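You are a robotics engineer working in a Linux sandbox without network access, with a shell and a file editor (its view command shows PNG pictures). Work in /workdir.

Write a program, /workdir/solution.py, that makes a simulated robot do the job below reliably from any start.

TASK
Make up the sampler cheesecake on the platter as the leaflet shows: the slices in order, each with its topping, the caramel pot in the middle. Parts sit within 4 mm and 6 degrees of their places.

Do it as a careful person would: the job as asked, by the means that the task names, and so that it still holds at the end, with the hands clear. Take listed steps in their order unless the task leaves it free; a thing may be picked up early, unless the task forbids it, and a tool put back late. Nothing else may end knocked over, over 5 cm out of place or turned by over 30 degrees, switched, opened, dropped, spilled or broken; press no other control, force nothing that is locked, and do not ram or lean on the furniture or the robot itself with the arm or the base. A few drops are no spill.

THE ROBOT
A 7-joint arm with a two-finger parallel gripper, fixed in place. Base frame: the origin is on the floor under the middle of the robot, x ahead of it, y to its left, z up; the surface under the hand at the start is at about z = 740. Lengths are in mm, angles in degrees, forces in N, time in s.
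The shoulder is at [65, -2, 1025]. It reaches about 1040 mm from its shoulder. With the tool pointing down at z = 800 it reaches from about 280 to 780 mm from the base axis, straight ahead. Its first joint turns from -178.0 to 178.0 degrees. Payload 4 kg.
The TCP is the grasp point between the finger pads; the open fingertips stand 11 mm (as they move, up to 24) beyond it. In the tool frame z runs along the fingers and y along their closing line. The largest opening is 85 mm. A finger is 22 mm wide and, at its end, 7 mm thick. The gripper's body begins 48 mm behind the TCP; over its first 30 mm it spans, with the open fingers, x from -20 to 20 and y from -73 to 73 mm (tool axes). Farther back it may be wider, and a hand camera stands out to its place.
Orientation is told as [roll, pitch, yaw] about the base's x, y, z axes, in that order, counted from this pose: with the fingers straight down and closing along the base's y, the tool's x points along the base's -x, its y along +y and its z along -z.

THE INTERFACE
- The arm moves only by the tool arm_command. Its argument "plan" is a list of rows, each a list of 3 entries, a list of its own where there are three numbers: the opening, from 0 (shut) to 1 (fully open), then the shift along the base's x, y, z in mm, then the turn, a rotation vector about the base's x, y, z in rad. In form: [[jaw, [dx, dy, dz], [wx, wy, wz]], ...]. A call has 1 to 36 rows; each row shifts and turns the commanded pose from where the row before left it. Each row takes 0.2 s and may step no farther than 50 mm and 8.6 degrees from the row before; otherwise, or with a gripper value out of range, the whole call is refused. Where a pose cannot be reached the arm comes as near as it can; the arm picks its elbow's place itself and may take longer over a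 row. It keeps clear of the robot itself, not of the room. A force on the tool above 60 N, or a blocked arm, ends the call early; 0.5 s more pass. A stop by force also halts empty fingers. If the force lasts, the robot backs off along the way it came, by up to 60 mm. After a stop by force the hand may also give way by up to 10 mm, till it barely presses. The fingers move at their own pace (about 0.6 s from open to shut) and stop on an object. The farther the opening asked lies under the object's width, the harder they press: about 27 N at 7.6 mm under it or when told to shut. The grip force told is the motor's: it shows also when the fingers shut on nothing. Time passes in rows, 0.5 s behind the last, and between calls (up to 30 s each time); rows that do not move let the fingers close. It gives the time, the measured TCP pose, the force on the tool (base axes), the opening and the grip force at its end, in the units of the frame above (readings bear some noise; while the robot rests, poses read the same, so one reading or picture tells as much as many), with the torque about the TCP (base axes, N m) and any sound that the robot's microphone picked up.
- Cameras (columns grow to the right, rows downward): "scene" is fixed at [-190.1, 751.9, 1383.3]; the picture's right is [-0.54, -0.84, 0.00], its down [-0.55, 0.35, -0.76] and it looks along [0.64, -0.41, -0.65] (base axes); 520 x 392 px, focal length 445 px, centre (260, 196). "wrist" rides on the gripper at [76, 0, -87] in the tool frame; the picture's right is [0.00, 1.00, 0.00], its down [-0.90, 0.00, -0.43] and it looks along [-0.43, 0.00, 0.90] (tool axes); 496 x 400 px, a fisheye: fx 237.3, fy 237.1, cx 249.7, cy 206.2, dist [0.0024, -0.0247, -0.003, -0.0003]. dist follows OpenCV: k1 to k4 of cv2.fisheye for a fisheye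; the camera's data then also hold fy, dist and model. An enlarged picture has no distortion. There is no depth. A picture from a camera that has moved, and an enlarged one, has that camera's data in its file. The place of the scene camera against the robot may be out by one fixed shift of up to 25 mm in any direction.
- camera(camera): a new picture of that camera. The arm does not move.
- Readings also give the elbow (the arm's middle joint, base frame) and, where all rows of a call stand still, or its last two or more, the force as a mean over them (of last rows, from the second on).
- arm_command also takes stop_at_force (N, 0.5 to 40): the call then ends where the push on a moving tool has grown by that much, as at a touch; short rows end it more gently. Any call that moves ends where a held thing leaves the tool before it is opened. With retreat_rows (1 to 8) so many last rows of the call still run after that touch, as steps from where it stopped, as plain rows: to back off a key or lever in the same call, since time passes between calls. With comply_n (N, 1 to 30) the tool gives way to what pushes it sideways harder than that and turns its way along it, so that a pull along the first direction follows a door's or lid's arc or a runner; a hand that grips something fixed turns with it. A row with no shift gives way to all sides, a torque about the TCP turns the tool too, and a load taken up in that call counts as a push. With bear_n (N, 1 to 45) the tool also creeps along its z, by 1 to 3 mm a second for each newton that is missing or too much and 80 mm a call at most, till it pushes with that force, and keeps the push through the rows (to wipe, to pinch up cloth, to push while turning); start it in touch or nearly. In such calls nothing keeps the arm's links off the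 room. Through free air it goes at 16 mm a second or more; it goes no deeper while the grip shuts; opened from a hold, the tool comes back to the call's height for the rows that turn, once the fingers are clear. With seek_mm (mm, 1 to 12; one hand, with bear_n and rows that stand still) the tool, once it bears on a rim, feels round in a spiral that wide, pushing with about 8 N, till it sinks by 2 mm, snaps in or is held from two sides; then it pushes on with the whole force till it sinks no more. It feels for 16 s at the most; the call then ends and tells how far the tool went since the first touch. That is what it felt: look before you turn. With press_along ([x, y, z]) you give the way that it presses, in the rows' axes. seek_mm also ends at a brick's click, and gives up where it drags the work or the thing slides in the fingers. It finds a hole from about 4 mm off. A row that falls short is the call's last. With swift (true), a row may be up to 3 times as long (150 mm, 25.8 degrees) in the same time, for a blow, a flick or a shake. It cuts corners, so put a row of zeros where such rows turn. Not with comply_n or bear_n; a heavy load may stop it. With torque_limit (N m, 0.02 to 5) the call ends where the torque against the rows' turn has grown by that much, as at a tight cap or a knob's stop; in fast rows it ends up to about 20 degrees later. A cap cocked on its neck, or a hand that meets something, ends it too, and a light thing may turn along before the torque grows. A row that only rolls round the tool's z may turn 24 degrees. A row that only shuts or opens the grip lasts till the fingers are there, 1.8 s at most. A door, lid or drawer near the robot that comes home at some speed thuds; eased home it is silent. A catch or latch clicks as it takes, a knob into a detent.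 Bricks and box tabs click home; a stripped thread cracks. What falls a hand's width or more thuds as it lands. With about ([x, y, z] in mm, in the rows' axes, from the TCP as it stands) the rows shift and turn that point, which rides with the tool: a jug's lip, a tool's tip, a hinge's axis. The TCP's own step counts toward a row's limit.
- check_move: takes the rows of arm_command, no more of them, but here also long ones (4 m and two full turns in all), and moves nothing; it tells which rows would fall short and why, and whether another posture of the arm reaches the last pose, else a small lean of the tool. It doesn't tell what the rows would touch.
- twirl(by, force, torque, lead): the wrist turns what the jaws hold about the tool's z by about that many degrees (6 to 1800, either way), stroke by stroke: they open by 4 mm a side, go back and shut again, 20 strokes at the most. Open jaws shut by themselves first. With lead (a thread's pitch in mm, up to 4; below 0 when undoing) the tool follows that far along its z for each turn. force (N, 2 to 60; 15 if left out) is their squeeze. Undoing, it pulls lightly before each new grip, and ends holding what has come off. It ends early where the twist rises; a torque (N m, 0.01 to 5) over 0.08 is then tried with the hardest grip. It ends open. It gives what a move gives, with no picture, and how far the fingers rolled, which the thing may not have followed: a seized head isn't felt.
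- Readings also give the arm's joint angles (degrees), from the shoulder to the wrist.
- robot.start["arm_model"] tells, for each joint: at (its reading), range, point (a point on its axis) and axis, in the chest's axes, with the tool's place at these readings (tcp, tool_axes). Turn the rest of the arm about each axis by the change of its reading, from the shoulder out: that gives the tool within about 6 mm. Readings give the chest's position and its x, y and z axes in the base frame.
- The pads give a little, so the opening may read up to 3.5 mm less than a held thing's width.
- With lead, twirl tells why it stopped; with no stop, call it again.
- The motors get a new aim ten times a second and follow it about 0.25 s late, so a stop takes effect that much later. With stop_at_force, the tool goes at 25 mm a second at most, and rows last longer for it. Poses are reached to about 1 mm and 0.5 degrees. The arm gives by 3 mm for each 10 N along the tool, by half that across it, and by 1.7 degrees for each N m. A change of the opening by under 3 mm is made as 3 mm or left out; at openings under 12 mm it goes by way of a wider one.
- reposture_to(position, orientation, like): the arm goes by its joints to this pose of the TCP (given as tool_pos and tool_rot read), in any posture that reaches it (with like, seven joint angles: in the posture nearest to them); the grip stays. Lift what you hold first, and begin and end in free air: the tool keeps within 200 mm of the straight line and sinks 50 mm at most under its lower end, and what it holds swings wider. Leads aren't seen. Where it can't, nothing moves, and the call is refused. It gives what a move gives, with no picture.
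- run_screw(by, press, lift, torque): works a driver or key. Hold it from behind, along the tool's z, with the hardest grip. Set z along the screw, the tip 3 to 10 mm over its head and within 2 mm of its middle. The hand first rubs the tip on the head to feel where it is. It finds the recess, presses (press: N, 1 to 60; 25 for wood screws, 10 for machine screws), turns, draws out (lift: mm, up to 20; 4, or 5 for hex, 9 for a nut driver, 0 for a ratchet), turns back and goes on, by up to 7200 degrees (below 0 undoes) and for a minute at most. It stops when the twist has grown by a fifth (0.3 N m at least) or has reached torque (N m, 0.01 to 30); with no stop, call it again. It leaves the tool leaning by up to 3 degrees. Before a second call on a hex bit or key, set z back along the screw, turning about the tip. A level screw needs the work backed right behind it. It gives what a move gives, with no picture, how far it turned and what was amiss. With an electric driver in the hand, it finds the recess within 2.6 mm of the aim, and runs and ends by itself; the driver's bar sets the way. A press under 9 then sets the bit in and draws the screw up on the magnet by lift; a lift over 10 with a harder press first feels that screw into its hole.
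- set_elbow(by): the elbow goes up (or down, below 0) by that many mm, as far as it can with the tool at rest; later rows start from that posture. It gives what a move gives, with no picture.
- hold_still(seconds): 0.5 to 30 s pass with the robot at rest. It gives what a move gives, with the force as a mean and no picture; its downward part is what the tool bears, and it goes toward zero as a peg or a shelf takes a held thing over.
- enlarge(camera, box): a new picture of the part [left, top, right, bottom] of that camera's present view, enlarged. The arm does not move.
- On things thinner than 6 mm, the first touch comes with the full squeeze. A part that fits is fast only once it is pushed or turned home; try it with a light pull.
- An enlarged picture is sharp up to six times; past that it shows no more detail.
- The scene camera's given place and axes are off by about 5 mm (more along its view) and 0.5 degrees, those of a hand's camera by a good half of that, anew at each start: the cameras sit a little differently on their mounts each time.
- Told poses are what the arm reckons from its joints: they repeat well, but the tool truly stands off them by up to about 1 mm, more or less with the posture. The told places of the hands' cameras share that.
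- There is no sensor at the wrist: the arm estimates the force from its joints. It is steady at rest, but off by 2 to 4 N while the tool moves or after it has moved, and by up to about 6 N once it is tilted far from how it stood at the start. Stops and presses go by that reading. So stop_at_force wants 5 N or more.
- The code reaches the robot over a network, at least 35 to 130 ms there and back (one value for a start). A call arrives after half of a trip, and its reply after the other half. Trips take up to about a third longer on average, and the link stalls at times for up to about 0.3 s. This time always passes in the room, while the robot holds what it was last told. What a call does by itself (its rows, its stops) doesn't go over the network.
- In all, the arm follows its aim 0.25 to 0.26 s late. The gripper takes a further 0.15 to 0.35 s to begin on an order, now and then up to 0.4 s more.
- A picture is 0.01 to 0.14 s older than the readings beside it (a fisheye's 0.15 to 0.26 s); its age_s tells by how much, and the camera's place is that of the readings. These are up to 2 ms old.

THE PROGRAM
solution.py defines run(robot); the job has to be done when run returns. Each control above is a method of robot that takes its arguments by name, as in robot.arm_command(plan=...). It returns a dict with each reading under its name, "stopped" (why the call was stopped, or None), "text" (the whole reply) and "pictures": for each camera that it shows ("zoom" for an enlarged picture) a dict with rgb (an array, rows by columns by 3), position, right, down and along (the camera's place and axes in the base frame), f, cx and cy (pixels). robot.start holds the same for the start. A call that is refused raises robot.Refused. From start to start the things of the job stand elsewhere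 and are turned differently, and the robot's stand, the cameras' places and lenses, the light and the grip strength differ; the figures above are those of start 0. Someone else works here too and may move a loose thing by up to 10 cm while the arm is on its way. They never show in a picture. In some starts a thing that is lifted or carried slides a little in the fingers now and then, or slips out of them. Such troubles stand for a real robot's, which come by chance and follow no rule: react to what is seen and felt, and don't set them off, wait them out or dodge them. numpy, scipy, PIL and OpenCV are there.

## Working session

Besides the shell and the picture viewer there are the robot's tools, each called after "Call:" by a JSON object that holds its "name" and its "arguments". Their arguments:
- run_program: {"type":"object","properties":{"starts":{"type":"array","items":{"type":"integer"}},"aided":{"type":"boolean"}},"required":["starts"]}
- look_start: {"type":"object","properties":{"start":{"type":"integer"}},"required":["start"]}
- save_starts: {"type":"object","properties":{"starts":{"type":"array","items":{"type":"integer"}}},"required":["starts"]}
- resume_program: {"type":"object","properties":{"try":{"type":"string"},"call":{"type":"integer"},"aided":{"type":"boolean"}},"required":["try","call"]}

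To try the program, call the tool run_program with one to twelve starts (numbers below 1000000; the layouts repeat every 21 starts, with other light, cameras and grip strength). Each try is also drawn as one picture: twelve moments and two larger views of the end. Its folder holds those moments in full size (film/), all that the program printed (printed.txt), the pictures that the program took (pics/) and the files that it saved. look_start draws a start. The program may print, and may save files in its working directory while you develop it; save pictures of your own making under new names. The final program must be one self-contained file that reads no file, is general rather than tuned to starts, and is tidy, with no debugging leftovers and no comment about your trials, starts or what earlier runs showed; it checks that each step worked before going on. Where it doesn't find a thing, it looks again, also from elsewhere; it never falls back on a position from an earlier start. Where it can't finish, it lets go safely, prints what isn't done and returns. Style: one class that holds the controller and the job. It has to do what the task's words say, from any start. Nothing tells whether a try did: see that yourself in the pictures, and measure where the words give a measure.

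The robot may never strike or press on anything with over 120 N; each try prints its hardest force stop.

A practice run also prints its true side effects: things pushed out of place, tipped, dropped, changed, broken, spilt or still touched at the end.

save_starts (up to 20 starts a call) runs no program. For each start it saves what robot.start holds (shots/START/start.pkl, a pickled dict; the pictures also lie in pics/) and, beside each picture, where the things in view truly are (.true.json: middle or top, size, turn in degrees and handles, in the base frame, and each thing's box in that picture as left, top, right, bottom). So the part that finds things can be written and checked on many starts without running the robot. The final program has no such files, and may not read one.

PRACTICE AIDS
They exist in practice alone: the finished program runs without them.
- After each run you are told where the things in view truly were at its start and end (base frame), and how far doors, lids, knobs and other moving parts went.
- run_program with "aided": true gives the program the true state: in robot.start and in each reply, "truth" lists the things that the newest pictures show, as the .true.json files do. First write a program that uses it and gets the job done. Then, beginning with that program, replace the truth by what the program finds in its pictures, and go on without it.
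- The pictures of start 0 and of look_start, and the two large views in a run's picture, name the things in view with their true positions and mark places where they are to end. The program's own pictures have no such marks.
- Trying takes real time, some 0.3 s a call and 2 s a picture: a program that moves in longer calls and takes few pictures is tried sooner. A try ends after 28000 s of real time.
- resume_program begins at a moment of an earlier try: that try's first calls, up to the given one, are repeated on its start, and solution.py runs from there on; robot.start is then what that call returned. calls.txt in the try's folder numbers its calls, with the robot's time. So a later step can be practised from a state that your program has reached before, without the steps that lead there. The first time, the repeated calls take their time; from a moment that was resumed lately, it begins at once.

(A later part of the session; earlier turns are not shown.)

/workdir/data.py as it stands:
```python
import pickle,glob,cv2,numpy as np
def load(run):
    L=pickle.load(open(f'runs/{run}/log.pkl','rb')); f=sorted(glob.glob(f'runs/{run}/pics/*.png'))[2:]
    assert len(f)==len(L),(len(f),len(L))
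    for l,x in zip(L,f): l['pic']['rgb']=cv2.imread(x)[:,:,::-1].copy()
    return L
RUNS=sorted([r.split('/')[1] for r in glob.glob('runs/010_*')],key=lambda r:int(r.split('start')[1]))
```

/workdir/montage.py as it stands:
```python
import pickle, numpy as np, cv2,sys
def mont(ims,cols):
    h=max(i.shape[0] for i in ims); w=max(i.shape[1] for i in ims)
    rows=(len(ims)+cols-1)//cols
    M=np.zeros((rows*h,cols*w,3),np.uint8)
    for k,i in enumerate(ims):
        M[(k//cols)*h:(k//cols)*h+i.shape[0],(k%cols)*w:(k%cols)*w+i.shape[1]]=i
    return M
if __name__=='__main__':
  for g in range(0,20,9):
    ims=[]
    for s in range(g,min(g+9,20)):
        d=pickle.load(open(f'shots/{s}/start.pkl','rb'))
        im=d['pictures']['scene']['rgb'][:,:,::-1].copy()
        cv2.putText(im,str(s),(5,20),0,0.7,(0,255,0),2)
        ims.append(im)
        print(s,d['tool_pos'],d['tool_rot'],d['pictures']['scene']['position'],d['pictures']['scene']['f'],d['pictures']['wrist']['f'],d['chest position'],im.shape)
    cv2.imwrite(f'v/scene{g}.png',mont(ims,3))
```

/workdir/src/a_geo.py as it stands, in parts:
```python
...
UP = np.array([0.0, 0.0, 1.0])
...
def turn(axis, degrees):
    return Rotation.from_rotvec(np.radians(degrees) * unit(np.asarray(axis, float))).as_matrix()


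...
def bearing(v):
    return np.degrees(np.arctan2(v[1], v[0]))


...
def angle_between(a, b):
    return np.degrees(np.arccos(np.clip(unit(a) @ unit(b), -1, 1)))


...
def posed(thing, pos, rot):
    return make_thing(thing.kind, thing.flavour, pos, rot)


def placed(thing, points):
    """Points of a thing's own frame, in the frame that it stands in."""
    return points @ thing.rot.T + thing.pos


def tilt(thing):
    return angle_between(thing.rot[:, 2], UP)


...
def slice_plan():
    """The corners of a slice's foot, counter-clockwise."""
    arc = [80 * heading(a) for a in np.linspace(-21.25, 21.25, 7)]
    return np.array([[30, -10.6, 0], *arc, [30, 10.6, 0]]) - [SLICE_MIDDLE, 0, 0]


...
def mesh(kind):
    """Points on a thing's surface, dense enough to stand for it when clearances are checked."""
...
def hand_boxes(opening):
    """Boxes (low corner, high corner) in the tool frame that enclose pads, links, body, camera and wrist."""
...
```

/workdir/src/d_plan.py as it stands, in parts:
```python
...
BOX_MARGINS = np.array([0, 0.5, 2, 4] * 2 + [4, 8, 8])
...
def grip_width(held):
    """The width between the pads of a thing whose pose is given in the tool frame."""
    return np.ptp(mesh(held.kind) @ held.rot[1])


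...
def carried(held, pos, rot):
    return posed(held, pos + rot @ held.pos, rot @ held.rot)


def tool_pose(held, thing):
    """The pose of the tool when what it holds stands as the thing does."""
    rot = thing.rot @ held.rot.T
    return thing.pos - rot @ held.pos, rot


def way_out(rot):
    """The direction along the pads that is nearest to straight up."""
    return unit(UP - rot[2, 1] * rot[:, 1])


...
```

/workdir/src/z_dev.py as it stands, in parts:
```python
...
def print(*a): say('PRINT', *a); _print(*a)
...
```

View /workdir/v/a.png

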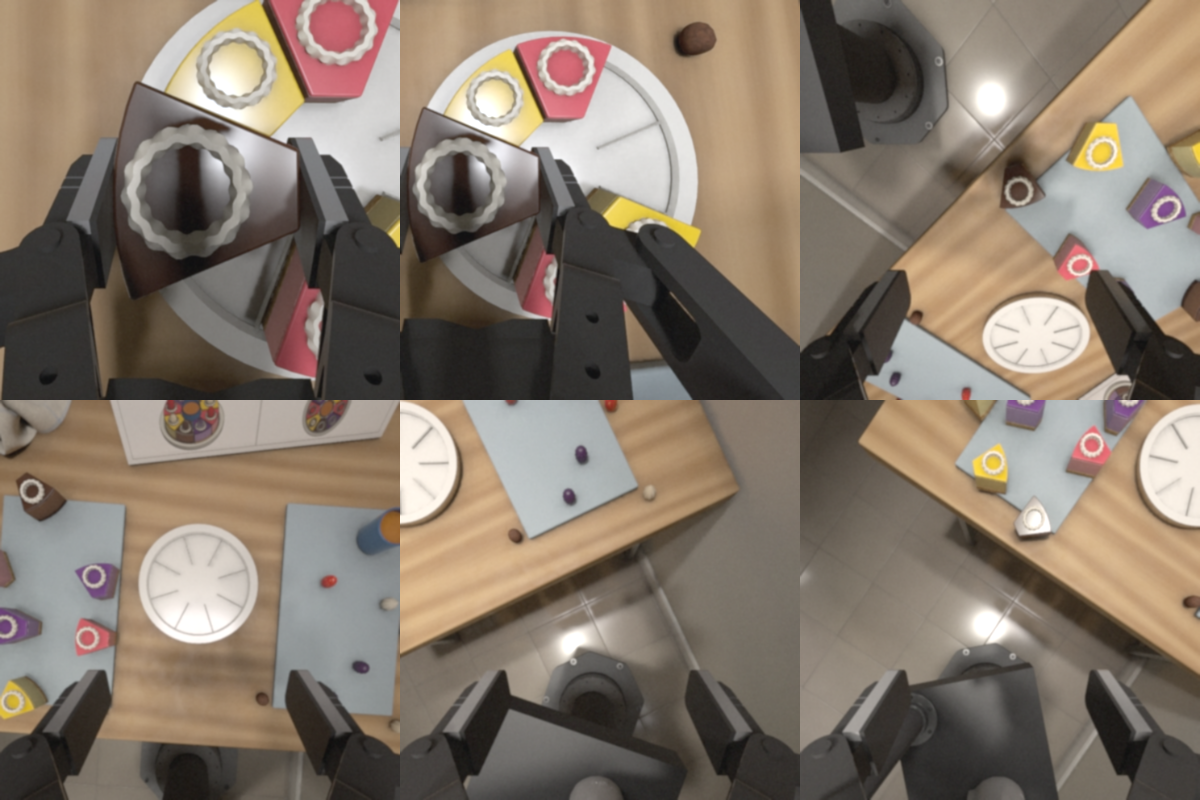

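```bash
cd /workdir && cat > t73.py <<'E'
from dev import *
import re
rows=[]
for d in sorted(glob.glob('runs/02[4-9]*')+glob.glob('runs/03[12]*')):
    try: L=pickle.load(open(d+'/log.pkl','rb'))
    except Exception: continue
    stops=[int(re.search(r' p(\d+)',e)[1])-1 for e in open(d+'/events.txt') if 'STOP' in e and 'force on' in e]
    for i,l in enumerate(L):
        if not l['tag'].endswith('seat_shift') or l['held'].kind!='slice' or not l['seated']: continue
        h=l['held']; R=l['R']; way=way_out(R); c=carried(h,l['p'],R); P=l['platter']
        k=np.round((bearing(c.pos-P.pos)-bearing(P.rot[:,0]))/45); rot=P.rot@turn(UP,45*k); seat=posed(h,P.pos+12.3*UP+55*rot[:,0],rot)
        pitch=tilt(c)
        p,R2=(l['p']-60*way,R) if pitch>2.5 else tool_pose(h,seat)
        dense=[]
        for t in l['seated']:
            pl=slice_plan(); rim=np.vstack([np.linspace(a,b,int(np.linalg.norm(b-a))+1) for a,b in zip(pl,np.roll(pl,-1,0))]); dense.append(placed(t,np.vstack([rim+z*UP for z in np.arange(34.5,5,-1.5)])))
        def gap(cloud,backs):
            B=hand_boxes(grip_width(h)); g=[]
            for b in backs:
                near=(cloud-p-b*way)@R2; o=np.maximum(np.maximum(B[:,:1]-near,near-B[:,1:]),0); g.append((np.linalg.norm(o,axis=2).min(1)-BOX_MARGINS).min())
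            return min(g)
        coarse=np.vstack([placed(t,mesh('slice')) for t in l['seated']])
        rows.append((gap(coarse,[0]),gap(np.vstack(dense),[0,4,8,12,16,20]),i in stops,len(l['seated']),angle_between(h.rot[:,2],-UP),pitch,d[5:],i))
R=np.array([r[:6] for r in rows]); print(len(R)); print(np.percentile(R[:,:2],[0,1,5,10,25,50],axis=0).T)
for r in sorted(rows,key=lambda r:r[1])[:22]+[r for r in rows if r[2]]: print(np.round(r[:6],1),*r[6:])
E
python3 t73.py
```

```text
384
[[1.05 1.13 1.66 1.91 2.49 3.1 ]
 [0.   0.   1.44 1.88 2.48 3.08]]
[ 1.4  0.   1.   4.  35.9  0.3] 025_start14 94
[ 1.6  0.   0.   4.  35.9  0.2] 025_start14 109
[ 1.4  0.   0.   4.  34.2  4.9] 028_start112 133
[ 1.1  0.   0.   4.  35.9  0.1] 029_start203 94
[ 1.5  0.   1.   4.  32.   0.2] 031_start301 103
[ 1.   0.   1.   4.  32.2  0.2] 032_start301 103
[ 1.8  0.1  1.   4.  32.   0.1] 031_start301 118
[ 1.1  0.2  0.   4.  36.   7.1] 028_start114 127
[ 2.2  0.5  0.   4.  32.   0.1] 031_start301 133
[ 1.6  0.6  0.   4.  34.2  5.1] 028_start112 151
[ 1.8  0.8  0.   4.  36.1  7. ] 027_start114 96
[1.1 1.1 0.  6.  0.3 0.4] 032_start403 106
[1.1 1.1 0.  6.  5.8 0.4] 032_start404 104
[1.1 1.1 0.  6.  9.6 2.9] 031_start305 106
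[1.3 1.3 0.  7.  0.4 0. ] 029_start212 109
[1.3 1.3 0.  3.  0.3 2.9] 028_start114 122
[1.4 1.3 0.  6.  0.2 0.2] 027_start108 104
[1.4 1.4 0.  6.  6.1 0.1] 025_start26 104
[1.9 1.4 0.  6.  9.9 2.8] 027_start116 106
[1.7 1.4 0.  6.  6.2 0.3] 027_start110 103
[1.4 1.4 0.  2.  0.2 0.1] 032_start400 86
[1.5 1.5 0.  6.  0.1 0.2] 032_start402 105
[ 1.4  0.   1.   4.  35.9  0.3] 025_start14 94
[ 1.5  0.   1.   4.  32.   0.2] 031_start301 103
[ 1.8  0.1  1.   4.  32.   0.1] 031_start301 118
[ 1.   0.   1.   4.  32.2  0.2] 032_start301 103
```

```bash
cd /workdir && wc -l src/*.py && cat mk.sh && cat src/d_plan.py
```

```text
  191 src/a_geo.py
  187 src/b_vis.py
  328 src/c_map.py
  119 src/d_plan.py
  656 src/e_job.py
   72 src/z_dev.py
 1553 total
#!/bin/bash
# mk.sh dev|final
cd /workdir
if [ "$1" = final ]; then cat src/[a-y]_*.py > solution.py; else cat src/*.py > solution.py; fi
python3 -c "import solution" && wc -l solution.py


# ---------------------------------------------------------------- holds and paths

GAP = 4.0                               # between an open pad and the thing
HOVER = 60.0                            # how far above a grip the hand looks before it goes down
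CARRY_Z = 820.0                         # the lowest that hand and load go on their way
MOST_LEAN = 62.0
MOST_ROUNDS = 16                        # how often the table is looked over anew before the job is given up
WELL_SEATED = np.array([2.4, 3.5])      # a part just set down is set anew if it is off by more than this, or turned
STILL_SEATED = np.array([3.6, 5.5])     # later on, with others round it, it is left alone up to this
TOUCH, MOST_SQUEEZE = 0.4, 6.0          # grip forces in N; more would dent soft food
SQUEEZES = {                            # how far under a thing's width the fingers go, and the force that holds it
    "slice": (1.3, 2.0), "pot": (5.0, 5.0), "truffle": (1.1, 1.2), "strawberry": (1.1, 1.2),
    "blackberry": (1.4, 1.0), "meringue": (1.7, 1.2)}
BOX_MARGINS = np.array([0, 0.5, 2, 4] * 2 + [4, 8, 8])
GRIPS = {                               # the point between the pads, and how far behind the fingertips it may lie
    "slice": (np.array([3.0, 0, 23]), (10, 5)),
    "pot": (np.array([0.0, 0, 45]), (6.5, 5)),
    "topping": (np.array([0.0, 0, 11]), (4.5, 3)),
}


def drops(thing):
    """From how far above a surface a thing may be let go."""
    return (0.5, 1.5, 2.5) if is_topping(thing) else (0.3,)


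def grip_width(held):
    """The width between the pads of a thing whose pose is given in the tool frame."""
    return np.ptp(mesh(held.kind) @ held.rot[1])


def centred(held):
    across = placed(held, mesh(held.kind))[:, 1]
    return posed(held, held.pos - [0, (across.min() + across.max()) / 2, 0], held.rot)


def seen_from(thing, pos, rot):
    return posed(thing, (thing.pos - pos) @ rot, rot.T @ thing.rot)


def carried(held, pos, rot):
    return posed(held, pos + rot @ held.pos, rot @ held.rot)


def tool_pose(held, thing):
    """The pose of the tool when what it holds stands as the thing does."""
    rot = thing.rot @ held.rot.T
    return thing.pos - rot @ held.pos, rot


def way_out(rot):
    """The direction along the pads that is nearest to straight up."""
    return unit(UP - rot[2, 1] * rot[:, 1])


def holds(thing):
    """The ways to hold a thing, each as a penalty and the thing's pose in the tool frame."""
    anchor, depths = GRIPS["topping" if is_topping(thing) else thing.kind]
    angles = (90, -90, 22.5, -22.5, 157.5, -157.5) if thing.kind == "slice" else range(0, 360, 15)
    for spin, slant in product(angles, range(-180, 180, 6)):
        rot = turn(heading(90), slant) @ TOOL_DOWN @ turn(UP, spin)
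        up = rot @ thing.rot[2]
        if -up[2] < np.cos(np.radians(MOST_LEAN)) or (abs(up[1]) > 0.3 and thing.kind != "slice"):
            continue
        tip = fingertip(grip_width(posed(thing, anchor, rot)))
        for depth, aside in product(depths, (0, -5, 5)):
            held = centred(posed(thing, [aside, 0, tip - depth] - rot @ anchor, rot))
            yield 0.08 * abs(slant) + 0.4 * abs(aside) + 2 * (depth < depths[0]) + 12 * (spin % 15 > 0), held


def resting_sides(held, thing):
    """Groups of directions of a thing's frame that may point down when it is set aside, the most useful first."""
    if held.kind == "slice":
        flanks = [heading(112.5), heading(-112.5)]
    else:
        flanks = [unit(sign * np.cross(held.rot[1], UP) + 0.15 * UP) for sign in (-1, 1)]
    return [-UP], flanks if tilt(thing) > 125 else [], [-thing.rot[2]]


def resting(held, down, spot):
    """The thing on a spot of the table, with this direction of its own frame pointing down."""
    thing = posed(held, spot, swing(down, -UP))
    return posed(thing, 2 * spot - [*middle(thing)[:2], lowest(thing)], thing.rot)


def polar(pos, rot):
    """A tool pose as distance, bearing, height, lean and twist; in these terms straight paths suit the arm."""
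    facing = bearing(pos - SHOULDER)
    own = turn(UP, -facing) @ rot
    lean = swing(-UP, own[:, 2])
    twist = bearing((lean.T @ own @ TOOL_DOWN)[:, 0]) % 360
    return np.r_[level_distance(pos, SHOULDER), facing, pos[2], Rotation.from_matrix(lean).as_rotvec(), twist]


def from_polar(values):
    distance, facing, height, *lean, twist = values
    rot = turn(UP, facing) @ Rotation.from_rotvec(lean).as_matrix() @ turn(UP, twist) @ TOOL_DOWN
    return SHOULDER * [1, 1, 0] + distance * heading(facing) + height * UP, rot


def sweep(start, end):
    """Tool poses in short steps from one pose to another."""
    a, b = polar(*start), polar(*end)
    turning = abs(b[1] - a[1]) + abs(b[6] - a[6]) + np.degrees(np.linalg.norm(b[3:6] - a[3:6]))
    count = int(max(np.linalg.norm(end[0] - start[0]) / 30, turning / 7.5)) + 2
    return [from_polar(values) for values in np.linspace(a, b, count)]


def camera_pose(eye, lean, twist=180.0):
    """The tool pose that puts the camera at eye; with a lean of 25 and no other twist it looks straight down."""
    rot = turn(UP, bearing(eye - SHOULDER) + twist) @ turn(heading(90), lean) @ TOOL_DOWN
    return eye - rot @ CAMERA_PLACE, rot


def camera_ray(pos, rot, target):
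    """From the hand's camera to the target: to the right, down and ahead in the picture."""
    return CAMERA_AXES @ ((target - pos) @ rot - CAMERA_PLACE)
```

```bash
cd /workdir && sed -n 1,420p src/e_job.py
```

```text
# ---------------------------------------------------------------- the controller and the job

class SamplerCake:
    """Keeps track of the things on the table, and moves them to their slots on the platter one by one.

    A step that fails raises RuntimeError; the hand then backs off, looks the table over again and carries on.
    """

    def __init__(self, robot):
        self.robot = robot
        self.read(robot.start)
        self.opening = FULL_OPENING
        self.white, self.mount = np.zeros(3), np.zeros(6)
        self.centre = self.platter = self.table = None
        self.loose = []
        self.held = None                # in the tool frame
        self.warned = None              # the last place where the fingers' way down was checked
        self.taken = None               # the held thing as it stood
        self.illusion = None            # its true pose, in the frame of the pose that it appears to have in the hand
        parts = [("slice", flavour) for flavour in FLAVOURS] + [("pot", "caramel")]
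        parts += [(kind, flavour) for flavour, kind in TOPPINGS.items()]
        self.slots = [SimpleNamespace(kind=kind, flavour=flavour, sector=sector, thing=None) for kind, flavour in parts
                      for sector in ([0] if kind == "pot" else range(FLAVOURS.index(flavour), 8, 4))]

    # ------------------------------------------------------------ moving

    def read(self, reply):
        self.pos = np.array(reply["tool_pos"], float)
        self.rot = Rotation.from_euler("xyz", reply["tool_rot"], degrees=True).as_matrix() @ TOOL_DOWN
        self.width, self.squeeze, self.elbow_swing = reply["width"], reply["grip_force"], reply["joint angles"][2]

    def follow(self, poses, step=40.0, **options):
        """Go through these tool poses along straight lines, and come to rest."""
        jaw, rows, (pos, rot) = self.opening / FULL_OPENING, [], (self.pos, self.rot)
        for next_pos, next_rot in poses:
            shift, spin = next_pos - pos, Rotation.from_matrix(next_rot @ rot.T).as_rotvec()
            count = int(max(np.linalg.norm(shift) / step, np.degrees(np.linalg.norm(spin)) / 8.2)) + 1
            rows += [[jaw, (shift / count).tolist(), (spin / count).tolist()]] * count
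            pos, rot = next_pos, next_rot
        rows += [[jaw, [0, 0, 0], [0, 0, 0]]] * 2
        for first in range(0, len(rows), 36):
            reply = self.robot.arm_command(plan=rows[first:first + 36], **options)
            self.read(reply)
            if reply["stopped"] and poses:
                raise RuntimeError(f"the arm stopped: {reply['stopped']}")
        if np.linalg.norm(self.pos - pos) > 8:
            raise RuntimeError("the arm fell short")

    def approach(self, *poses):
        """Go gently where something may be in the way. The force is only estimated, so it takes two stops to count."""
        try:
            self.follow(poses, stop_at_force=8)
        except RuntimeError:
            if self.held and self.squeeze < TOUCH:
                raise
            self.follow(poses[-1:], stop_at_force=8)

    def settle(self, pos, rot, tolerance):
        """Take out what a move has left of its error."""
        for _ in range(4):
            error = Rotation.from_matrix(rot @ self.rot.T).as_rotvec()
            if max(np.linalg.norm(pos - self.pos), np.degrees(np.linalg.norm(error))) < tolerance:
                break
            self.follow([(self.pos + 0.7 * (pos - self.pos), Rotation.from_rotvec(0.7 * error).as_matrix() @ self.rot)])

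    def set_opening(self, opening):
        self.opening = opening
        self.follow([])

    def route(self, pos, rot):
        """A path to a pose over everything that is on the table, as low as that is safe; None if there is none."""
        cloud, here = self.obstacles(), (self.pos, self.rot)
        own = box_corners(hand_boxes(self.width)).reshape(-1, 3)
        if self.held:
            own = np.vstack([own, placed(self.held, mesh(self.held.kind))])
        inward = from_polar([500, bearing(self.pos + pos - 2 * SHOULDER), max(self.pos[2], pos[2]), 0, 0, 0, 180])
        for poses in (sweep(here, (pos, rot)), sweep(here, inward) + sweep(inward, (pos, rot))):
            for floor in CARRY_Z + np.array([0, 15, 50, 230]):
                path = [(p + max(0, floor - p[2] - (own @ r[2]).min()) * UP, r) for p, r in poses]
                if all(within_reach(*pose, 6) and self.clearance(*pose, self.opening, cloud, self.held) > 4
                       for pose in path[1:-1]):
                    return path + [(pos, rot)]
        return None

    def go_if_clear(self, pos, rot):
        """Go to a pose if there is a way, and tell whether there was."""
        path = self.route(pos, rot)
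        if path:
            self.follow(path)
            if abs(self.elbow_swing) > 25:
                self.read(self.robot.set_elbow(by=300))
                self.follow([])
        return bool(path)

    def travel(self, pos, rot):
        if not self.go_if_clear(pos, rot):
            raise RuntimeError("there is no clear way for the hand")

    def unwind(self):
        """At first, and if the hand is cornered: rise, and take a posture with the elbow up and the wrist untwisted."""
        facing = float(bearing(self.centre - SHOULDER))
        pos, rot = camera_pose(SHOULDER + 400 * heading(facing) + 150 * UP, 25)
        if self.platter and self.route(pos, rot):
            return
        self.follow([(self.pos * [1, 1, 0] + 1100 * UP, self.rot)])
        orientation = Rotation.from_matrix(rot @ TOOL_DOWN).as_euler("xyz", degrees=True)
        self.read(self.robot.reposture_to(position=pos.tolist(), orientation=orientation.tolist(),
                                          like=[facing, 0, 0, 90, 0, 60, 0]))

    # ------------------------------------------------------------ what is where

    def seated(self):
        return [slot.thing for slot in self.slots if slot.thing]

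    def open_slots(self):
        return [slot for slot in self.slots if not slot.thing]

    def others(self, *but):
        return [other for other in self.loose + self.seated() if not any(other is thing for thing in but)]

    def forget(self, thing):
        self.loose = [other for other in self.loose if other is not thing]
        for slot in self.slots:
            if slot.thing is thing:
                slot.thing = None

    def obstacles(self, *but):
        """Points on everything that the hand has to keep clear of."""
        if not self.table:
            return np.zeros((0, 3))
        return np.vstack([self.table.clutter] + [placed(t, mesh(t.kind)) for t in self.others(*but) + [self.platter]])

    def support(self, points):
        """The height of table, board or platter under these points."""
        if not self.table:
            return np.full(points.shape[:-1], TABLE_Z)
        out = level_distance(points, self.platter.pos)
        return np.select([out < RIM_RADIUS, out < PLATTER_RADIUS], [TABLE_Z + FLOOR_HEIGHT, TABLE_Z + RIM_HEIGHT],
                         self.table.height[cells(self.table, points)])

    def headroom(self, pos, rot, opening):
        """How far the hand stays from the surface under it and from the wall."""
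        corners = box_corners(hand_boxes(opening)) @ rot.T + pos
        gaps = corners[..., 2] - self.support(corners)
        if self.table:
            gaps = np.minimum(gaps, self.table.wall - corners @ self.table.right)
        return (gaps.min(axis=1) - BOX_MARGINS).min()

    def clearance(self, pos, rot, opening, cloud, load=None):
        """How far the hand, and its load if one is given, stay from everything."""
        boxes, margins = hand_boxes(opening), BOX_MARGINS
        if load:
            points = placed(load, mesh(load.kind))
            boxes, margins = np.vstack([boxes, [[points.min(axis=0), points.max(axis=0)]]]), np.r_[margins, 0]
        near = (cloud - pos) @ rot
        near = near[np.all((near > boxes[:, 0].min(axis=0) - 20) & (near < boxes[:, 1].max(axis=0) + 20), axis=1)]
        outside = np.maximum(np.maximum(boxes[:, :1] - near, near - boxes[:, 1:]), 0)
        gaps = np.sqrt(np.einsum("ijk,ijk->ij", outside, outside).min(axis=1, initial=400))
        return min((gaps - margins).min(), self.headroom(pos, rot, opening))

    def slice_under(self, slot):
        return next(other.thing for other in self.slots if other.kind == "slice" and other.sector == slot.sector)

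    def seat(self, slot):
        """The pose that the leaflet gives a slot's part."""
        pos, rot = self.platter.pos + FLOOR_HEIGHT * UP, np.eye(3)
        if slot.kind == "slice":
            rot = self.platter.rot @ turn(UP, 45 * slot.sector)
            pos = pos + SLICE_MIDDLE * rot[:, 0]
        elif slot.kind != "pot":
            pos = placed(self.slice_under(slot), RING_SEAT)
        return make_thing(slot.kind, slot.flavour, pos, rot)

    def missing(self, thing):
        """Whether a part like this one is still to be found."""
        at_hand = self.loose + ([self.held] if self.held else [])
        return sum(alike(slot, thing) for slot in self.open_slots()) > sum(alike(other, thing) for other in at_hand)

    # ------------------------------------------------------------ looking

    def picture(self, box, show_load=False):
        """A part of the hand camera's view, without the fingers and what they hold."""
        picture = self.robot.enlarge(camera="wrist", box=[int(side) for side in box])["pictures"]["zoom"]
        view = mounted(make_view(picture, self.pos + self.rot @ CAMERA_PLACE, self.white), self.mount)
        for corners in box_corners(hand_boxes(self.width)[:9]):
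            blank_out(view, corners @ self.rot.T + self.pos)
        if self.held and not show_load:
            blank_out(view, placed(carried(self.held, self.pos, self.rot), mesh(self.held.kind)), 2)
        return view

    def look_at(self, thing, margin=12.0, show_load=False):
        lens, ray = self.robot.start["pictures"]["wrist"], camera_ray(self.pos, self.rot, middle(thing))
        spot = lens["f"] * np.arccos(unit(ray)[2]) * unit(ray[:2]) + [lens["cx"], lens["cy"]]
        half = max(40, lens["f"] * np.arctan((radius(thing) + margin) / np.linalg.norm(ray)))
        return self.picture(np.clip(np.r_[spot - half, spot + half], 0, 2 * lens["rgb"].shape[1::-1]), show_load)

    def look_round(self, thing, margin=12.0):
        """Close views of a thing from up to three sides, as far apart as the arm and the room allow."""
        target, cloud, stations = middle(thing), self.obstacles(), []
        for side in bearing(target - SHOULDER) + np.arange(0, 360, 30):
            eye = target + 140 * heading(side) + 215 * UP
            for pose in (camera_pose(eye, lean) for lean in (0, -12, 12, 25, 38)):
                _, down, ahead = unit(camera_ray(*pose, target))
                if -0.6 < down < -0.05 and ahead > 0.72 and within_reach(*pose) \
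                        and self.clearance(*pose, self.opening, cloud, self.held) > 8:
                    stations.append((eye, pose))
                    break
        three = max(combinations(stations, 3), default=stations,
                    key=lambda s: np.cross(s[1][0] - s[0][0], s[2][0] - s[0][0])[2].round())
        return [self.look_at(thing, margin) for _, pose in three if self.go_if_clear(*pose)]

    def glimpse_platter(self):
        """Roughly where the platter is before the arm has moved, by the camera that shows it better."""
        scene = self.robot.start["pictures"]["scene"]
        views = make_view(scene, scene["position"], self.white), self.picture(OVERVIEW)
        found = [(find_platter(view, self.pos), [view]) for view in views]
        return max(found, key=lambda pair: agreement(*pair))[0].pos

    def sight_platter(self):
        """Find the platter from high up: from over where it last was, or else from elsewhere."""
        last = (self.platter.pos if self.platter else self.centre) - SHOULDER
        for distance, aside in ((np.hypot(*last[:2]) - 70, 0), (300, -30), (300, 30)):
            if self.go_if_clear(*camera_pose(SHOULDER + distance * heading(bearing(last) + aside) + 125 * UP, 25)):
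                view = self.picture(OVERVIEW)
                platter = find_platter(view, view.eye)
                if agreement(platter, [view]) > 0.35:
                    return platter, view
        raise RuntimeError("the platter isn't to be seen")

    def calibrate_camera(self):
        """Learn the light, and how the camera sits on the hand, from views of the empty platter from all round."""
        platter, view = self.sight_platter()
        views, target, facing = [view], middle(platter), bearing(platter.pos - SHOULDER)
        for twist, lean, ray in CALIBRATION_VIEWS:
            rot = turn(UP, facing + twist) @ turn(heading(90), lean) @ TOOL_DOWN
            pos = target - rot @ (CAMERA_PLACE + ray @ CAMERA_AXES)
            if within_reach(pos, rot):
                self.travel(pos, rot)
                views.append(self.look_at(platter))
        platter, mount = calibrate(views, platter)
        views = [mounted(view, mount) for view in views]
        if sum(agreement(platter, [view]) > 0.4 for view in views) < max(7, len(views) - 1):
            raise RuntimeError("the views of the platter don't agree")
        self.platter = posed(platter, platter.pos, turn(UP, rib_bearing(platter, views[1:]) + 22.5))
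        self.centre, self.mount = platter.pos, mount
        ring = placed(platter, circle(PLATTER_RADIUS + 18, 0, 100))[None]
        wood = np.vstack([sample(view, ring)[sample(view, ring, view.clear) > 0] for view in views])
        self.white = np.median(wood, axis=0) - WOOD_TO_WHITE
        return views

    def locate_platter(self):
        """Measure the platter's pose anew, with what is on it, and give the views that this took."""
        old, (platter, _) = self.platter, self.sight_platter()
        if level_distance(platter.pos, old.pos) > 3:
            self.shift_platter(posed(old, platter.pos, old.rot))
        views = self.look_round(self.platter)
        if len(views) < 2:
            raise RuntimeError("the hand can't get round the platter")
        bare = [hidden_by(view, self.seated(), self.platter) for view in views]
        self.shift_platter(fit(self.platter, bare, (3, 2, 1.5, 1), (0, 1)))
        if level_distance(self.platter.pos, old.pos) > 1:
            platter, slices = self.platter, [thing for thing in self.seated() if thing.kind == "slice"]
            spin = cake_spin(platter, slices, views) if slices else \
                wrap(rib_bearing(platter, views) + 22.5 - bearing(platter.rot[:, 0]), 45)
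            self.shift_platter(posed(platter, platter.pos, turn(UP, spin) @ platter.rot))
        return views

    def shift_platter(self, platter):
        for slot in self.slots:
            if slot.thing:
                on_platter = seen_from(slot.thing, self.platter.pos, self.platter.rot)
                slot.thing = carried(on_platter, platter.pos, platter.rot)
        self.platter = platter

    def survey(self, aside, known):
        """Map the table from above, and find and measure the parts that are still to go on the platter."""
        frame, out = turn(UP, bearing(self.centre - SHOULDER)), level_distance(self.centre, SHOULDER)
        stations = [(max(out - 210, 310), left) for left in (-310, -155, 0, 155, 310)]
        stations += [(out + 10, left) for left in (300, 100, -100, -300)]
        poses = [camera_pose(SHOULDER + frame @ [ahead, left + aside, 125], 25) for ahead, left in stations]
        views = [self.picture(SURVEY) for pose in poses if self.go_if_clear(*pose)]
        if len(views) < 6:
            raise RuntimeError("the hand can't get over the whole table")
        self.table = map_table(views, self.platter)
        if not self.seated():
            spin = 45 * np.round((bearing(self.table.right) - bearing(self.platter.rot[:, 0])) / 45)
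            self.platter.rot = turn(UP, spin) @ self.platter.rot
        for small, height, size in ((False, 35, 24), (True, 16, 8)):
            for view, thing in product(views, [self.platter] if small else self.others()):
                blank_out(view, placed(thing, mesh(thing.kind)), 3)
            kinds = {(s.kind, s.flavour) for s in self.slots if is_topping(s) == small and self.missing(s)}
            for guess in candidates(views, self.table, sorted(kinds), height, size):
                new = all(level_distance(guess.pos, middle(other)) > 1.5 * size for other in self.loose)
                if new and self.missing(guess) and self.adopt(guess, showing(guess, views) or views, known):
                    for view in views:
                        blank_out(view, placed(self.loose[-1], mesh(guess.kind)), 3)

    def search_cake(self, views):
        """Look on top of the cake for the toppings that aren't on the table."""
        for slot in self.open_slots():
            if is_topping(slot) and self.missing(slot):
                for view, thing in product(views, filter(is_topping, self.others())):
                    blank_out(view, placed(thing, mesh(thing.kind)))
                found = filter(None, map(self.inspect, find_strays(slot, self.platter.pos, views)[:3]))
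                self.loose.extend(islice(found, 1))

    def adopt(self, guess, far_views, known):
        """Add a thing to the loose ones if it is known to be there, or if a close look bears the guess out."""
        guess = (find_large_pose if guess.kind == "slice" else find_level_pose)(guess, far_views)
        if agreement(guess, far_views) < 0.3:
            return False
        same = [other for other in known if alike(guess, other) and level_distance(middle(guess), middle(other)) < 4]
        thing = same[0] if same else self.inspect(guess)
        if thing:
            self.loose.append(thing)
        return bool(thing)

    def inspect(self, guess):
        """A thing's pose from close views; None if it isn't there, or is one that is known already."""
        views = [hidden_by(view, self.others(guess), guess) for view in self.look_round(guess)]
        if len(views) < 2:
            return None
        on_platter = level_distance(guess.pos, self.platter.pos) < PLATTER_RADIUS
        levels = TABLE_Z + np.array(PLATTER_LEVELS if on_platter else (0, BOARD_HEIGHT))
        thing = (find_topping_pose if is_topping(guess) else find_standing_pose)(guess, views, levels)
        if not self.shows(thing, views) or colour_share(thing, views) < (0.5 if is_topping(thing) else 0.25) \
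                or any(np.linalg.norm(middle(thing) - middle(other)) < 10 for other in self.others(guess)):
            return None
        return fit(at_rest(thing, levels), views, (1.5, 1), (0, 1))

    def shows(self, thing, views):
        """Whether the views bear a thing out. An empty cream ring has much the same edges as a topping in it."""
        bases = [base for base in self.seated() if base.kind == "slice" and is_topping(thing)
                 and level_distance(placed(base, RING_SEAT), middle(thing)) < 10]
        least = 0.55 if thing.kind == "meringue" and not bases else 0.5     # cloth and paper have its colour
        return agreement(thing, views) > least and not any(ring_is_empty(base, views) for base in bases)

    def confirm(self, thing, view):
        """A thing's pose, refined by one view; it has to be about where it is thought to be."""
        views = [hidden_by(view, self.others(thing), thing)]
        found = fit(thing, views, (3, 2, 1.5, 1, 0.7), (0, 1, 5) if thing.kind == "slice" else (0, 1))
        if agreement(found, views) < 0.42 or level_distance(found.pos, thing.pos) > 4:
            raise RuntimeError(f"the {name(thing)} isn't where it was")
        return found

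    def check_landing(self, held, thing, view):
        """See that nothing has come to stand where the fingers are to go."""
        view = changed(view, clear=view.clear.copy())
        for other in self.others() + [thing, self.platter]:
            blank_out(view, placed(other, mesh(other.kind)), 3)
        pos, rot = tool_pose(held, thing)
        half, tip = grip_width(held) / 2 + GAP, fingertip(grip_width(held))
        for side in (-1, 1):
            zone = np.array(list(product(range(-12, 13, 3), side * (half + np.arange(0, 13, 3)), (tip, tip - 6))))
            zone = (zone @ rot.T + pos)[None]
            for flavour in FLAVOURS:
                shade = 0.45 * (flavour == "chocolate")     # wood in the shade looks much like it
                if sample(view, zone, view.colours[flavour] & view.clear).mean() > 0.15 + shade:
                    raise RuntimeError(f"something stands beside the {name(thing)}")

    def in_tool_frame(self, view):
        return changed(view, eye=(view.eye - self.pos) @ self.rot, axes=view.axes @ self.rot)

    def has_slid(self):
        """See that the thing is still between the fingers, and note how it sits there now."""
        if self.squeeze < TOUCH:
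            raise RuntimeError(f"the {name(self.held)} is out of the fingers")
        view = self.in_tool_frame(self.look_at(carried(self.held, self.pos, self.rot), show_load=True))
        apparent = find_held_pose(self.held, view)
        held = centred(carried(self.illusion, apparent.pos, apparent.rot))
        if not differ(held, self.held, 2 if is_topping(held) else 1.2, 2):
            return False
        self.held = held
        return True

    # ------------------------------------------------------------ planning

    def cost(self, held, thing, cloud):
        """How awkward it is for the hand to take or leave a thing at this pose; infinite if it can't be done."""
        (pos, rot), width = tool_pose(held, thing), grip_width(held)
        way, lean = way_out(rot), angle_between(rot[:, 2], -UP)
        if lean > MOST_LEAN or self.headroom(pos, rot, width) < 1 \
                or not (within_reach(pos, rot) and within_reach(pos + (HOVER + 15) * way, rot)):
            return np.inf
        room = np.inf
        for back, opening in ((0, width), (0, width + 2 * GAP), (20, width + 2 * GAP), (HOVER, width + 2 * GAP)):
            room = min(room, self.clearance(pos + back * way, rot, opening, cloud))
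            if room < 1:
                return np.inf
        return 8 / room + lean / 20 + (abs(polar(pos, rot)[6] - 180) / 90) ** 2

    def seats(self, held, slot):
        """The poses in which a thing may be let go on its seat, with penalties.

        Where the hand has to lean to reach the seat, a slice comes down with its narrow end first.
        """
        seat = self.seat(slot)
        if slot.kind == "slice":
            pivot = placed(seat, slice_plan()[0] * [1, 0, 0])
            turns = [(2 * pitch, turn(seat.rot[:, 1], -pitch)) for pitch in (0, 3, 5, 7, 10, 14)]
        else:
            pivot, turns = seat.pos, [(0, turn(UP, spin)) for spin in range(0, 360, 30)]
        for (penalty, rot), drop in product(turns, drops(held)):
            yield penalty + drop, posed(seat, pivot + rot @ (seat.pos - pivot) + drop * UP, rot @ seat.rot)

    def rests(self, held, downs, spots):
        """The poses in which a thing may be let go on a free spot, with penalties.

        A topping rights itself a little. What stays on its side is best left across the arm, as the hand leans
        farthest that way.
        """
        for down, slack, drop in product(downs, (0, 8, 16) if is_topping(held) else (0,), drops(held)):
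            down = turn(np.cross(down, held.rot[2]), min(slack, angle_between(down, held.rot[2]))) @ down
            for spot in spots:
                thing = resting(held, down, spot + drop * UP)
                if self.headroom(*tool_pose(held, thing), grip_width(held)) < 1:
                    break
                for spin in range(0, 360, 30):
```

```bash
cd /workdir && sed -n 420,660p src/e_job.py
```

```text
                for spin in range(0, 360, 30):
                    rot = turn(UP, spin) @ thing.rot
                    lengthwise = abs(rot[:, 2] @ heading(bearing(spot - SHOULDER)))
                    yield drop + 0.3 * slack + 12 * lengthwise, turned(thing, rot)

    def free_spots(self, *but):
        """The roomiest level spots of the table in easy reach."""
        table = self.table
        free = table.room > 0
        free[cells(table, self.obstacles(*but))] = False
        free &= level_distance(table.grid, self.platter.pos) > PLATTER_RADIUS
        room = CELL * ndimage.distance_transform_edt(free) * (abs(level_distance(table.grid, SHOULDER) - 560) < 110)
        return [np.r_[table.grid[cell][:2], table.height[cell]] for cell in islice(peaks(room, 45, 120), 3)]

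    def best_goal(self, held, goals, cloud):
        rated = [(penalty + self.cost(held, goal, cloud), goal) for penalty, goal in goals]
        return min(rated, key=lambda pair: pair[0], default=(np.inf, None))

    def stages(self, thing, slot, spots):
        """Where a held thing may go, best first: to its seat, or else to a free spot for a better hold."""
        yield lambda held: self.seats(held, slot) if alike(thing, slot) else []
        for k in range(3):
            yield lambda held: (rest for rest in self.rests(held, resting_sides(held, thing)[k], spots)
                                if differ(rest[1], thing, 60, 25))

    def options(self, thing, cloud):
        """The holds in which the hand can take a thing, with their costs, the best first."""
        options = [(penalty + self.cost(held, thing, cloud), held) for penalty, held in holds(thing)]
        return sorted((option for option in options if option[0] < np.inf), key=lambda option: option[0])

    def choose_hold(self, thing, slot):
        """The hold that brings a thing nearest to its seat, or None if it can't be taken."""
        cloud = self.obstacles(thing)
        options = self.options(thing, cloud)
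        for goals in self.stages(thing, slot, self.free_spots(thing)):
            plans = ((cost + self.best_goal(held, goals(held), cloud)[0], held) for cost, held in options)
            plans = list(islice((plan for plan in plans if plan[0] < np.inf), 10))
            if plans:
                return min(plans, key=lambda plan: plan[0])[1]
        return None

    def in_the_way(self, thing):
        """The neighbours of a thing without which it could be taken, and on which nothing lies."""
        for other in sorted(self.others(thing), key=lambda other: level_distance(middle(other), middle(thing)))[:4]:
            laden = any(overlap(top, other) and lowest(top) > middle(other)[2] for top in self.others())
            if not laden and self.options(thing, self.obstacles(thing, other)):
                yield other

    def choose_part(self, slot):
        """What lies on this slot's seat, else a part for it, else what keeps the hand from these; and the hold."""
        seat = self.seat(slot)
        parts = [thing for thing in self.loose if overlap(thing, seat)]
        parts = parts or [thing for thing in self.loose if alike(thing, slot)]
        for thing in chain(parts, *map(self.in_the_way, parts)):
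            held = self.choose_hold(thing, slot)
            if held:
                return thing, held
        for thing in parts:
            self.forget(thing)
        raise RuntimeError(f"no {name(slot)} {'can be taken' if parts else 'is to be seen'}")

    def choose_goal(self, slot):
        """Where the held thing is to be let go, and whether that is its seat."""
        for stage, goals in enumerate(self.stages(self.taken, slot, self.free_spots())):
            cost, goal = self.best_goal(self.held, goals(self.held), self.obstacles())
            if cost < np.inf:
                return goal, stage == 0
        raise RuntimeError(f"there is no way to set the {name(self.held)} down")

    # ------------------------------------------------------------ handling

    def take(self, slot):
        """Pick up a part for this slot."""
        thing, held = self.choose_part(slot)
        pos, rot = tool_pose(held, thing)
        above = HOVER * way_out(rot)
        self.opening = grip_width(held) + 2 * GAP
        self.travel(pos + above, rot)
        self.forget(thing)
        view = self.look_at(thing, 20)
        thing = self.confirm(thing, view)
        if self.warned is None or level_distance(self.warned, thing.pos) > 5:
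            self.warned = thing.pos
            self.check_landing(held, thing, view)
        pos, rot = tool_pose(held, thing)
        self.approach((pos + above, rot), (pos, rot))
        view = self.look_at(thing)
        thing = self.confirm(thing, view)
        true = seen_from(thing, self.pos, self.rot)
        apparent = find_held_pose(true, self.in_tool_frame(view))
        self.settle(*tool_pose(held, thing), 0.9)
        self.grip(held)
        self.held, self.taken = centred(seen_from(thing, self.pos, self.rot)), thing
        self.illusion = seen_from(true, apparent.pos, apparent.rot)
        self.follow([(self.pos + above, self.rot)], 15)

    def grip(self, held):
        """Shut the fingers till they hold. They bite hard when told to go over a millimetre into what stops them."""
        under, least = SQUEEZES[held.kind]
        opening = grip_width(held) - under
        for attempt in range(8):
            self.set_opening(opening)
            if held.kind != "pot" and (self.squeeze > MOST_SQUEEZE or self.width > opening + 2.5):
                opening += 0.5
            elif self.squeeze > least * 0.92 ** attempt:
                return
            else:
                opening = np.clip(self.width - 0.95, opening - 0.3, opening)
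            self.set_opening(max(opening, grip_width(held)) + GAP)
        raise RuntimeError(f"the fingers get no hold on the {name(held)}")

    def put(self, slot):
        """Set the held part on its seat if the hold allows that, or else aside to take it anew."""
        for _ in range(4):
            goal, on_seat = self.choose_goal(slot)
            pos, rot = tool_pose(self.held, goal)
            self.travel(pos + HOVER * way_out(rot), rot)
            if not self.has_slid():
                break
        if on_seat:
            goal.pos += self.seat_shift(slot)
        pos, rot = tool_pose(self.held, goal)
        way = way_out(rot)
        self.approach((pos + HOVER * way, rot), (pos + 6 * way, rot))
        self.settle(pos + 6 * way, rot, 0.55)
        self.approach((pos, rot))
        self.set_opening(grip_width(self.held) + 2 * GAP)
        self.held = None
        self.follow([(self.pos + HOVER * way, self.rot)], 20)
        if on_seat:
            self.check_seated(slot, self.seat(slot), [self.look_at(goal)], WELL_SEATED)
        else:
            self.find_again(goal)

    def find_again(self, guess):
        thing = self.inspect(guess)
        if not thing:
            raise RuntimeError(f"the {name(guess)} isn't where it was left")
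        self.loose.insert(0, thing)

    def seat_shift(self, slot):
        """Look at what a part is to stand on, and tell how far its seat is from where it was thought to be."""
        before = self.seat(slot).pos
        if is_topping(slot):
            base = self.slice_under(slot)
            base.pos = self.confirm(base, self.look_at(base)).pos
        else:
            self.shift_platter(self.confirm(self.platter, self.look_at(self.platter)))
        return self.seat(slot).pos - before

    def check_seated(self, slot, thing, views, tolerance):
        """Count a part as seated if the views, or else closer ones, show that; otherwise it is loose again."""
        slot.thing = None
        views = [hidden_by(view, self.others(), thing) for view in views]
        found = fit(thing, views, (2, 1.5, 1, 0.7), (0, 1, 5) if thing.kind == "slice" else (0, 1))
        if not self.shows(found, views) or differ(found, self.seat(slot), *0.8 * tolerance):
            found = self.inspect(found)
        if found:
            self.loose.insert(0, found)
        self.claim(slot, tolerance)

    def claim(self, slot, tolerance):
        """Count a loose part as seated if it stands on this slot's seat."""
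        for thing in self.loose:
            if alike(thing, slot) and not differ(thing, self.seat(slot), *tolerance):
                self.forget(thing)
                slot.thing = thing

    # ------------------------------------------------------------ the job

    def back_off(self, height):
        """Rise the way that the hand came; with no part known to be in them, the fingers open first."""
        if self.squeeze < TOUCH:
            self.held = None
        elif not self.held:
            self.set_opening(min(self.width + 2 * GAP, FULL_OPENING))
        way = way_out(self.rot)
        self.follow([(self.pos + max(0, height - self.pos[2]) * way, self.rot)], 20)

    def take_stock(self, count):
        """Look the platter and the table over; each time from other places than the time before."""
        self.back_off(870)
        self.unwind()
        known, self.loose = self.loose, []
        views = self.locate_platter() if self.platter else self.calibrate_camera()
        for slot in self.slots:
            if slot.thing and (not is_topping(slot) or self.slice_under(slot)):
                self.check_seated(slot, slot.thing, views, STILL_SEATED)
        if self.open_slots():
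            self.survey(SURVEY_SHIFTS[count % len(SURVEY_SHIFTS)], known)
            if any(slot.kind == "pot" and slot.thing for slot in self.slots):
                self.search_cake(views)

    def fill(self, slot):
        self.claim(slot, STILL_SEATED)
        for _ in range(6):
            if slot.thing:
                return
            if not self.held:
                self.take(slot)
            self.put(slot)
        if not slot.thing:
            raise RuntimeError(f"the {name(slot)} won't sit in its place")

    def let_go(self):
        """Lower what is held on a free spot till it touches, and open the fingers."""
        spot = self.free_spots()[0]
        below = self.pos[2] - lowest(carried(self.held, self.pos, self.rot))
        rot = turn(UP, bearing(spot - SHOULDER) - bearing(self.pos - SHOULDER)) @ self.rot
        self.travel(spot + (below + HOVER) * UP, rot)
        with suppress(RuntimeError):
            self.follow([(spot + (below + 0.5) * UP, rot)], stop_at_force=6)
        self.set_opening(grip_width(self.held) + 2 * GAP)
        self.held = None

    def make_up(self):
        troubles = RuntimeError, ValueError, IndexError, self.robot.Refused
        self.centre = self.glimpse_platter()
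        for count in range(MOST_ROUNDS):
            try:
                self.take_stock(count)
                if not self.open_slots():
                    break
                while self.open_slots():
                    self.fill(self.open_slots()[0])
            except troubles as trouble:
                print(f"Looking again, as {trouble}.")
        with suppress(*troubles):
            if self.held:
                self.let_go()
            self.back_off(950)
        undone = ", ".join(map(name, self.open_slots()))
        print(f"Not in place: {undone}." if undone else "The cheesecake is made up.")


def run(robot):
    SamplerCake(robot).make_up()
```

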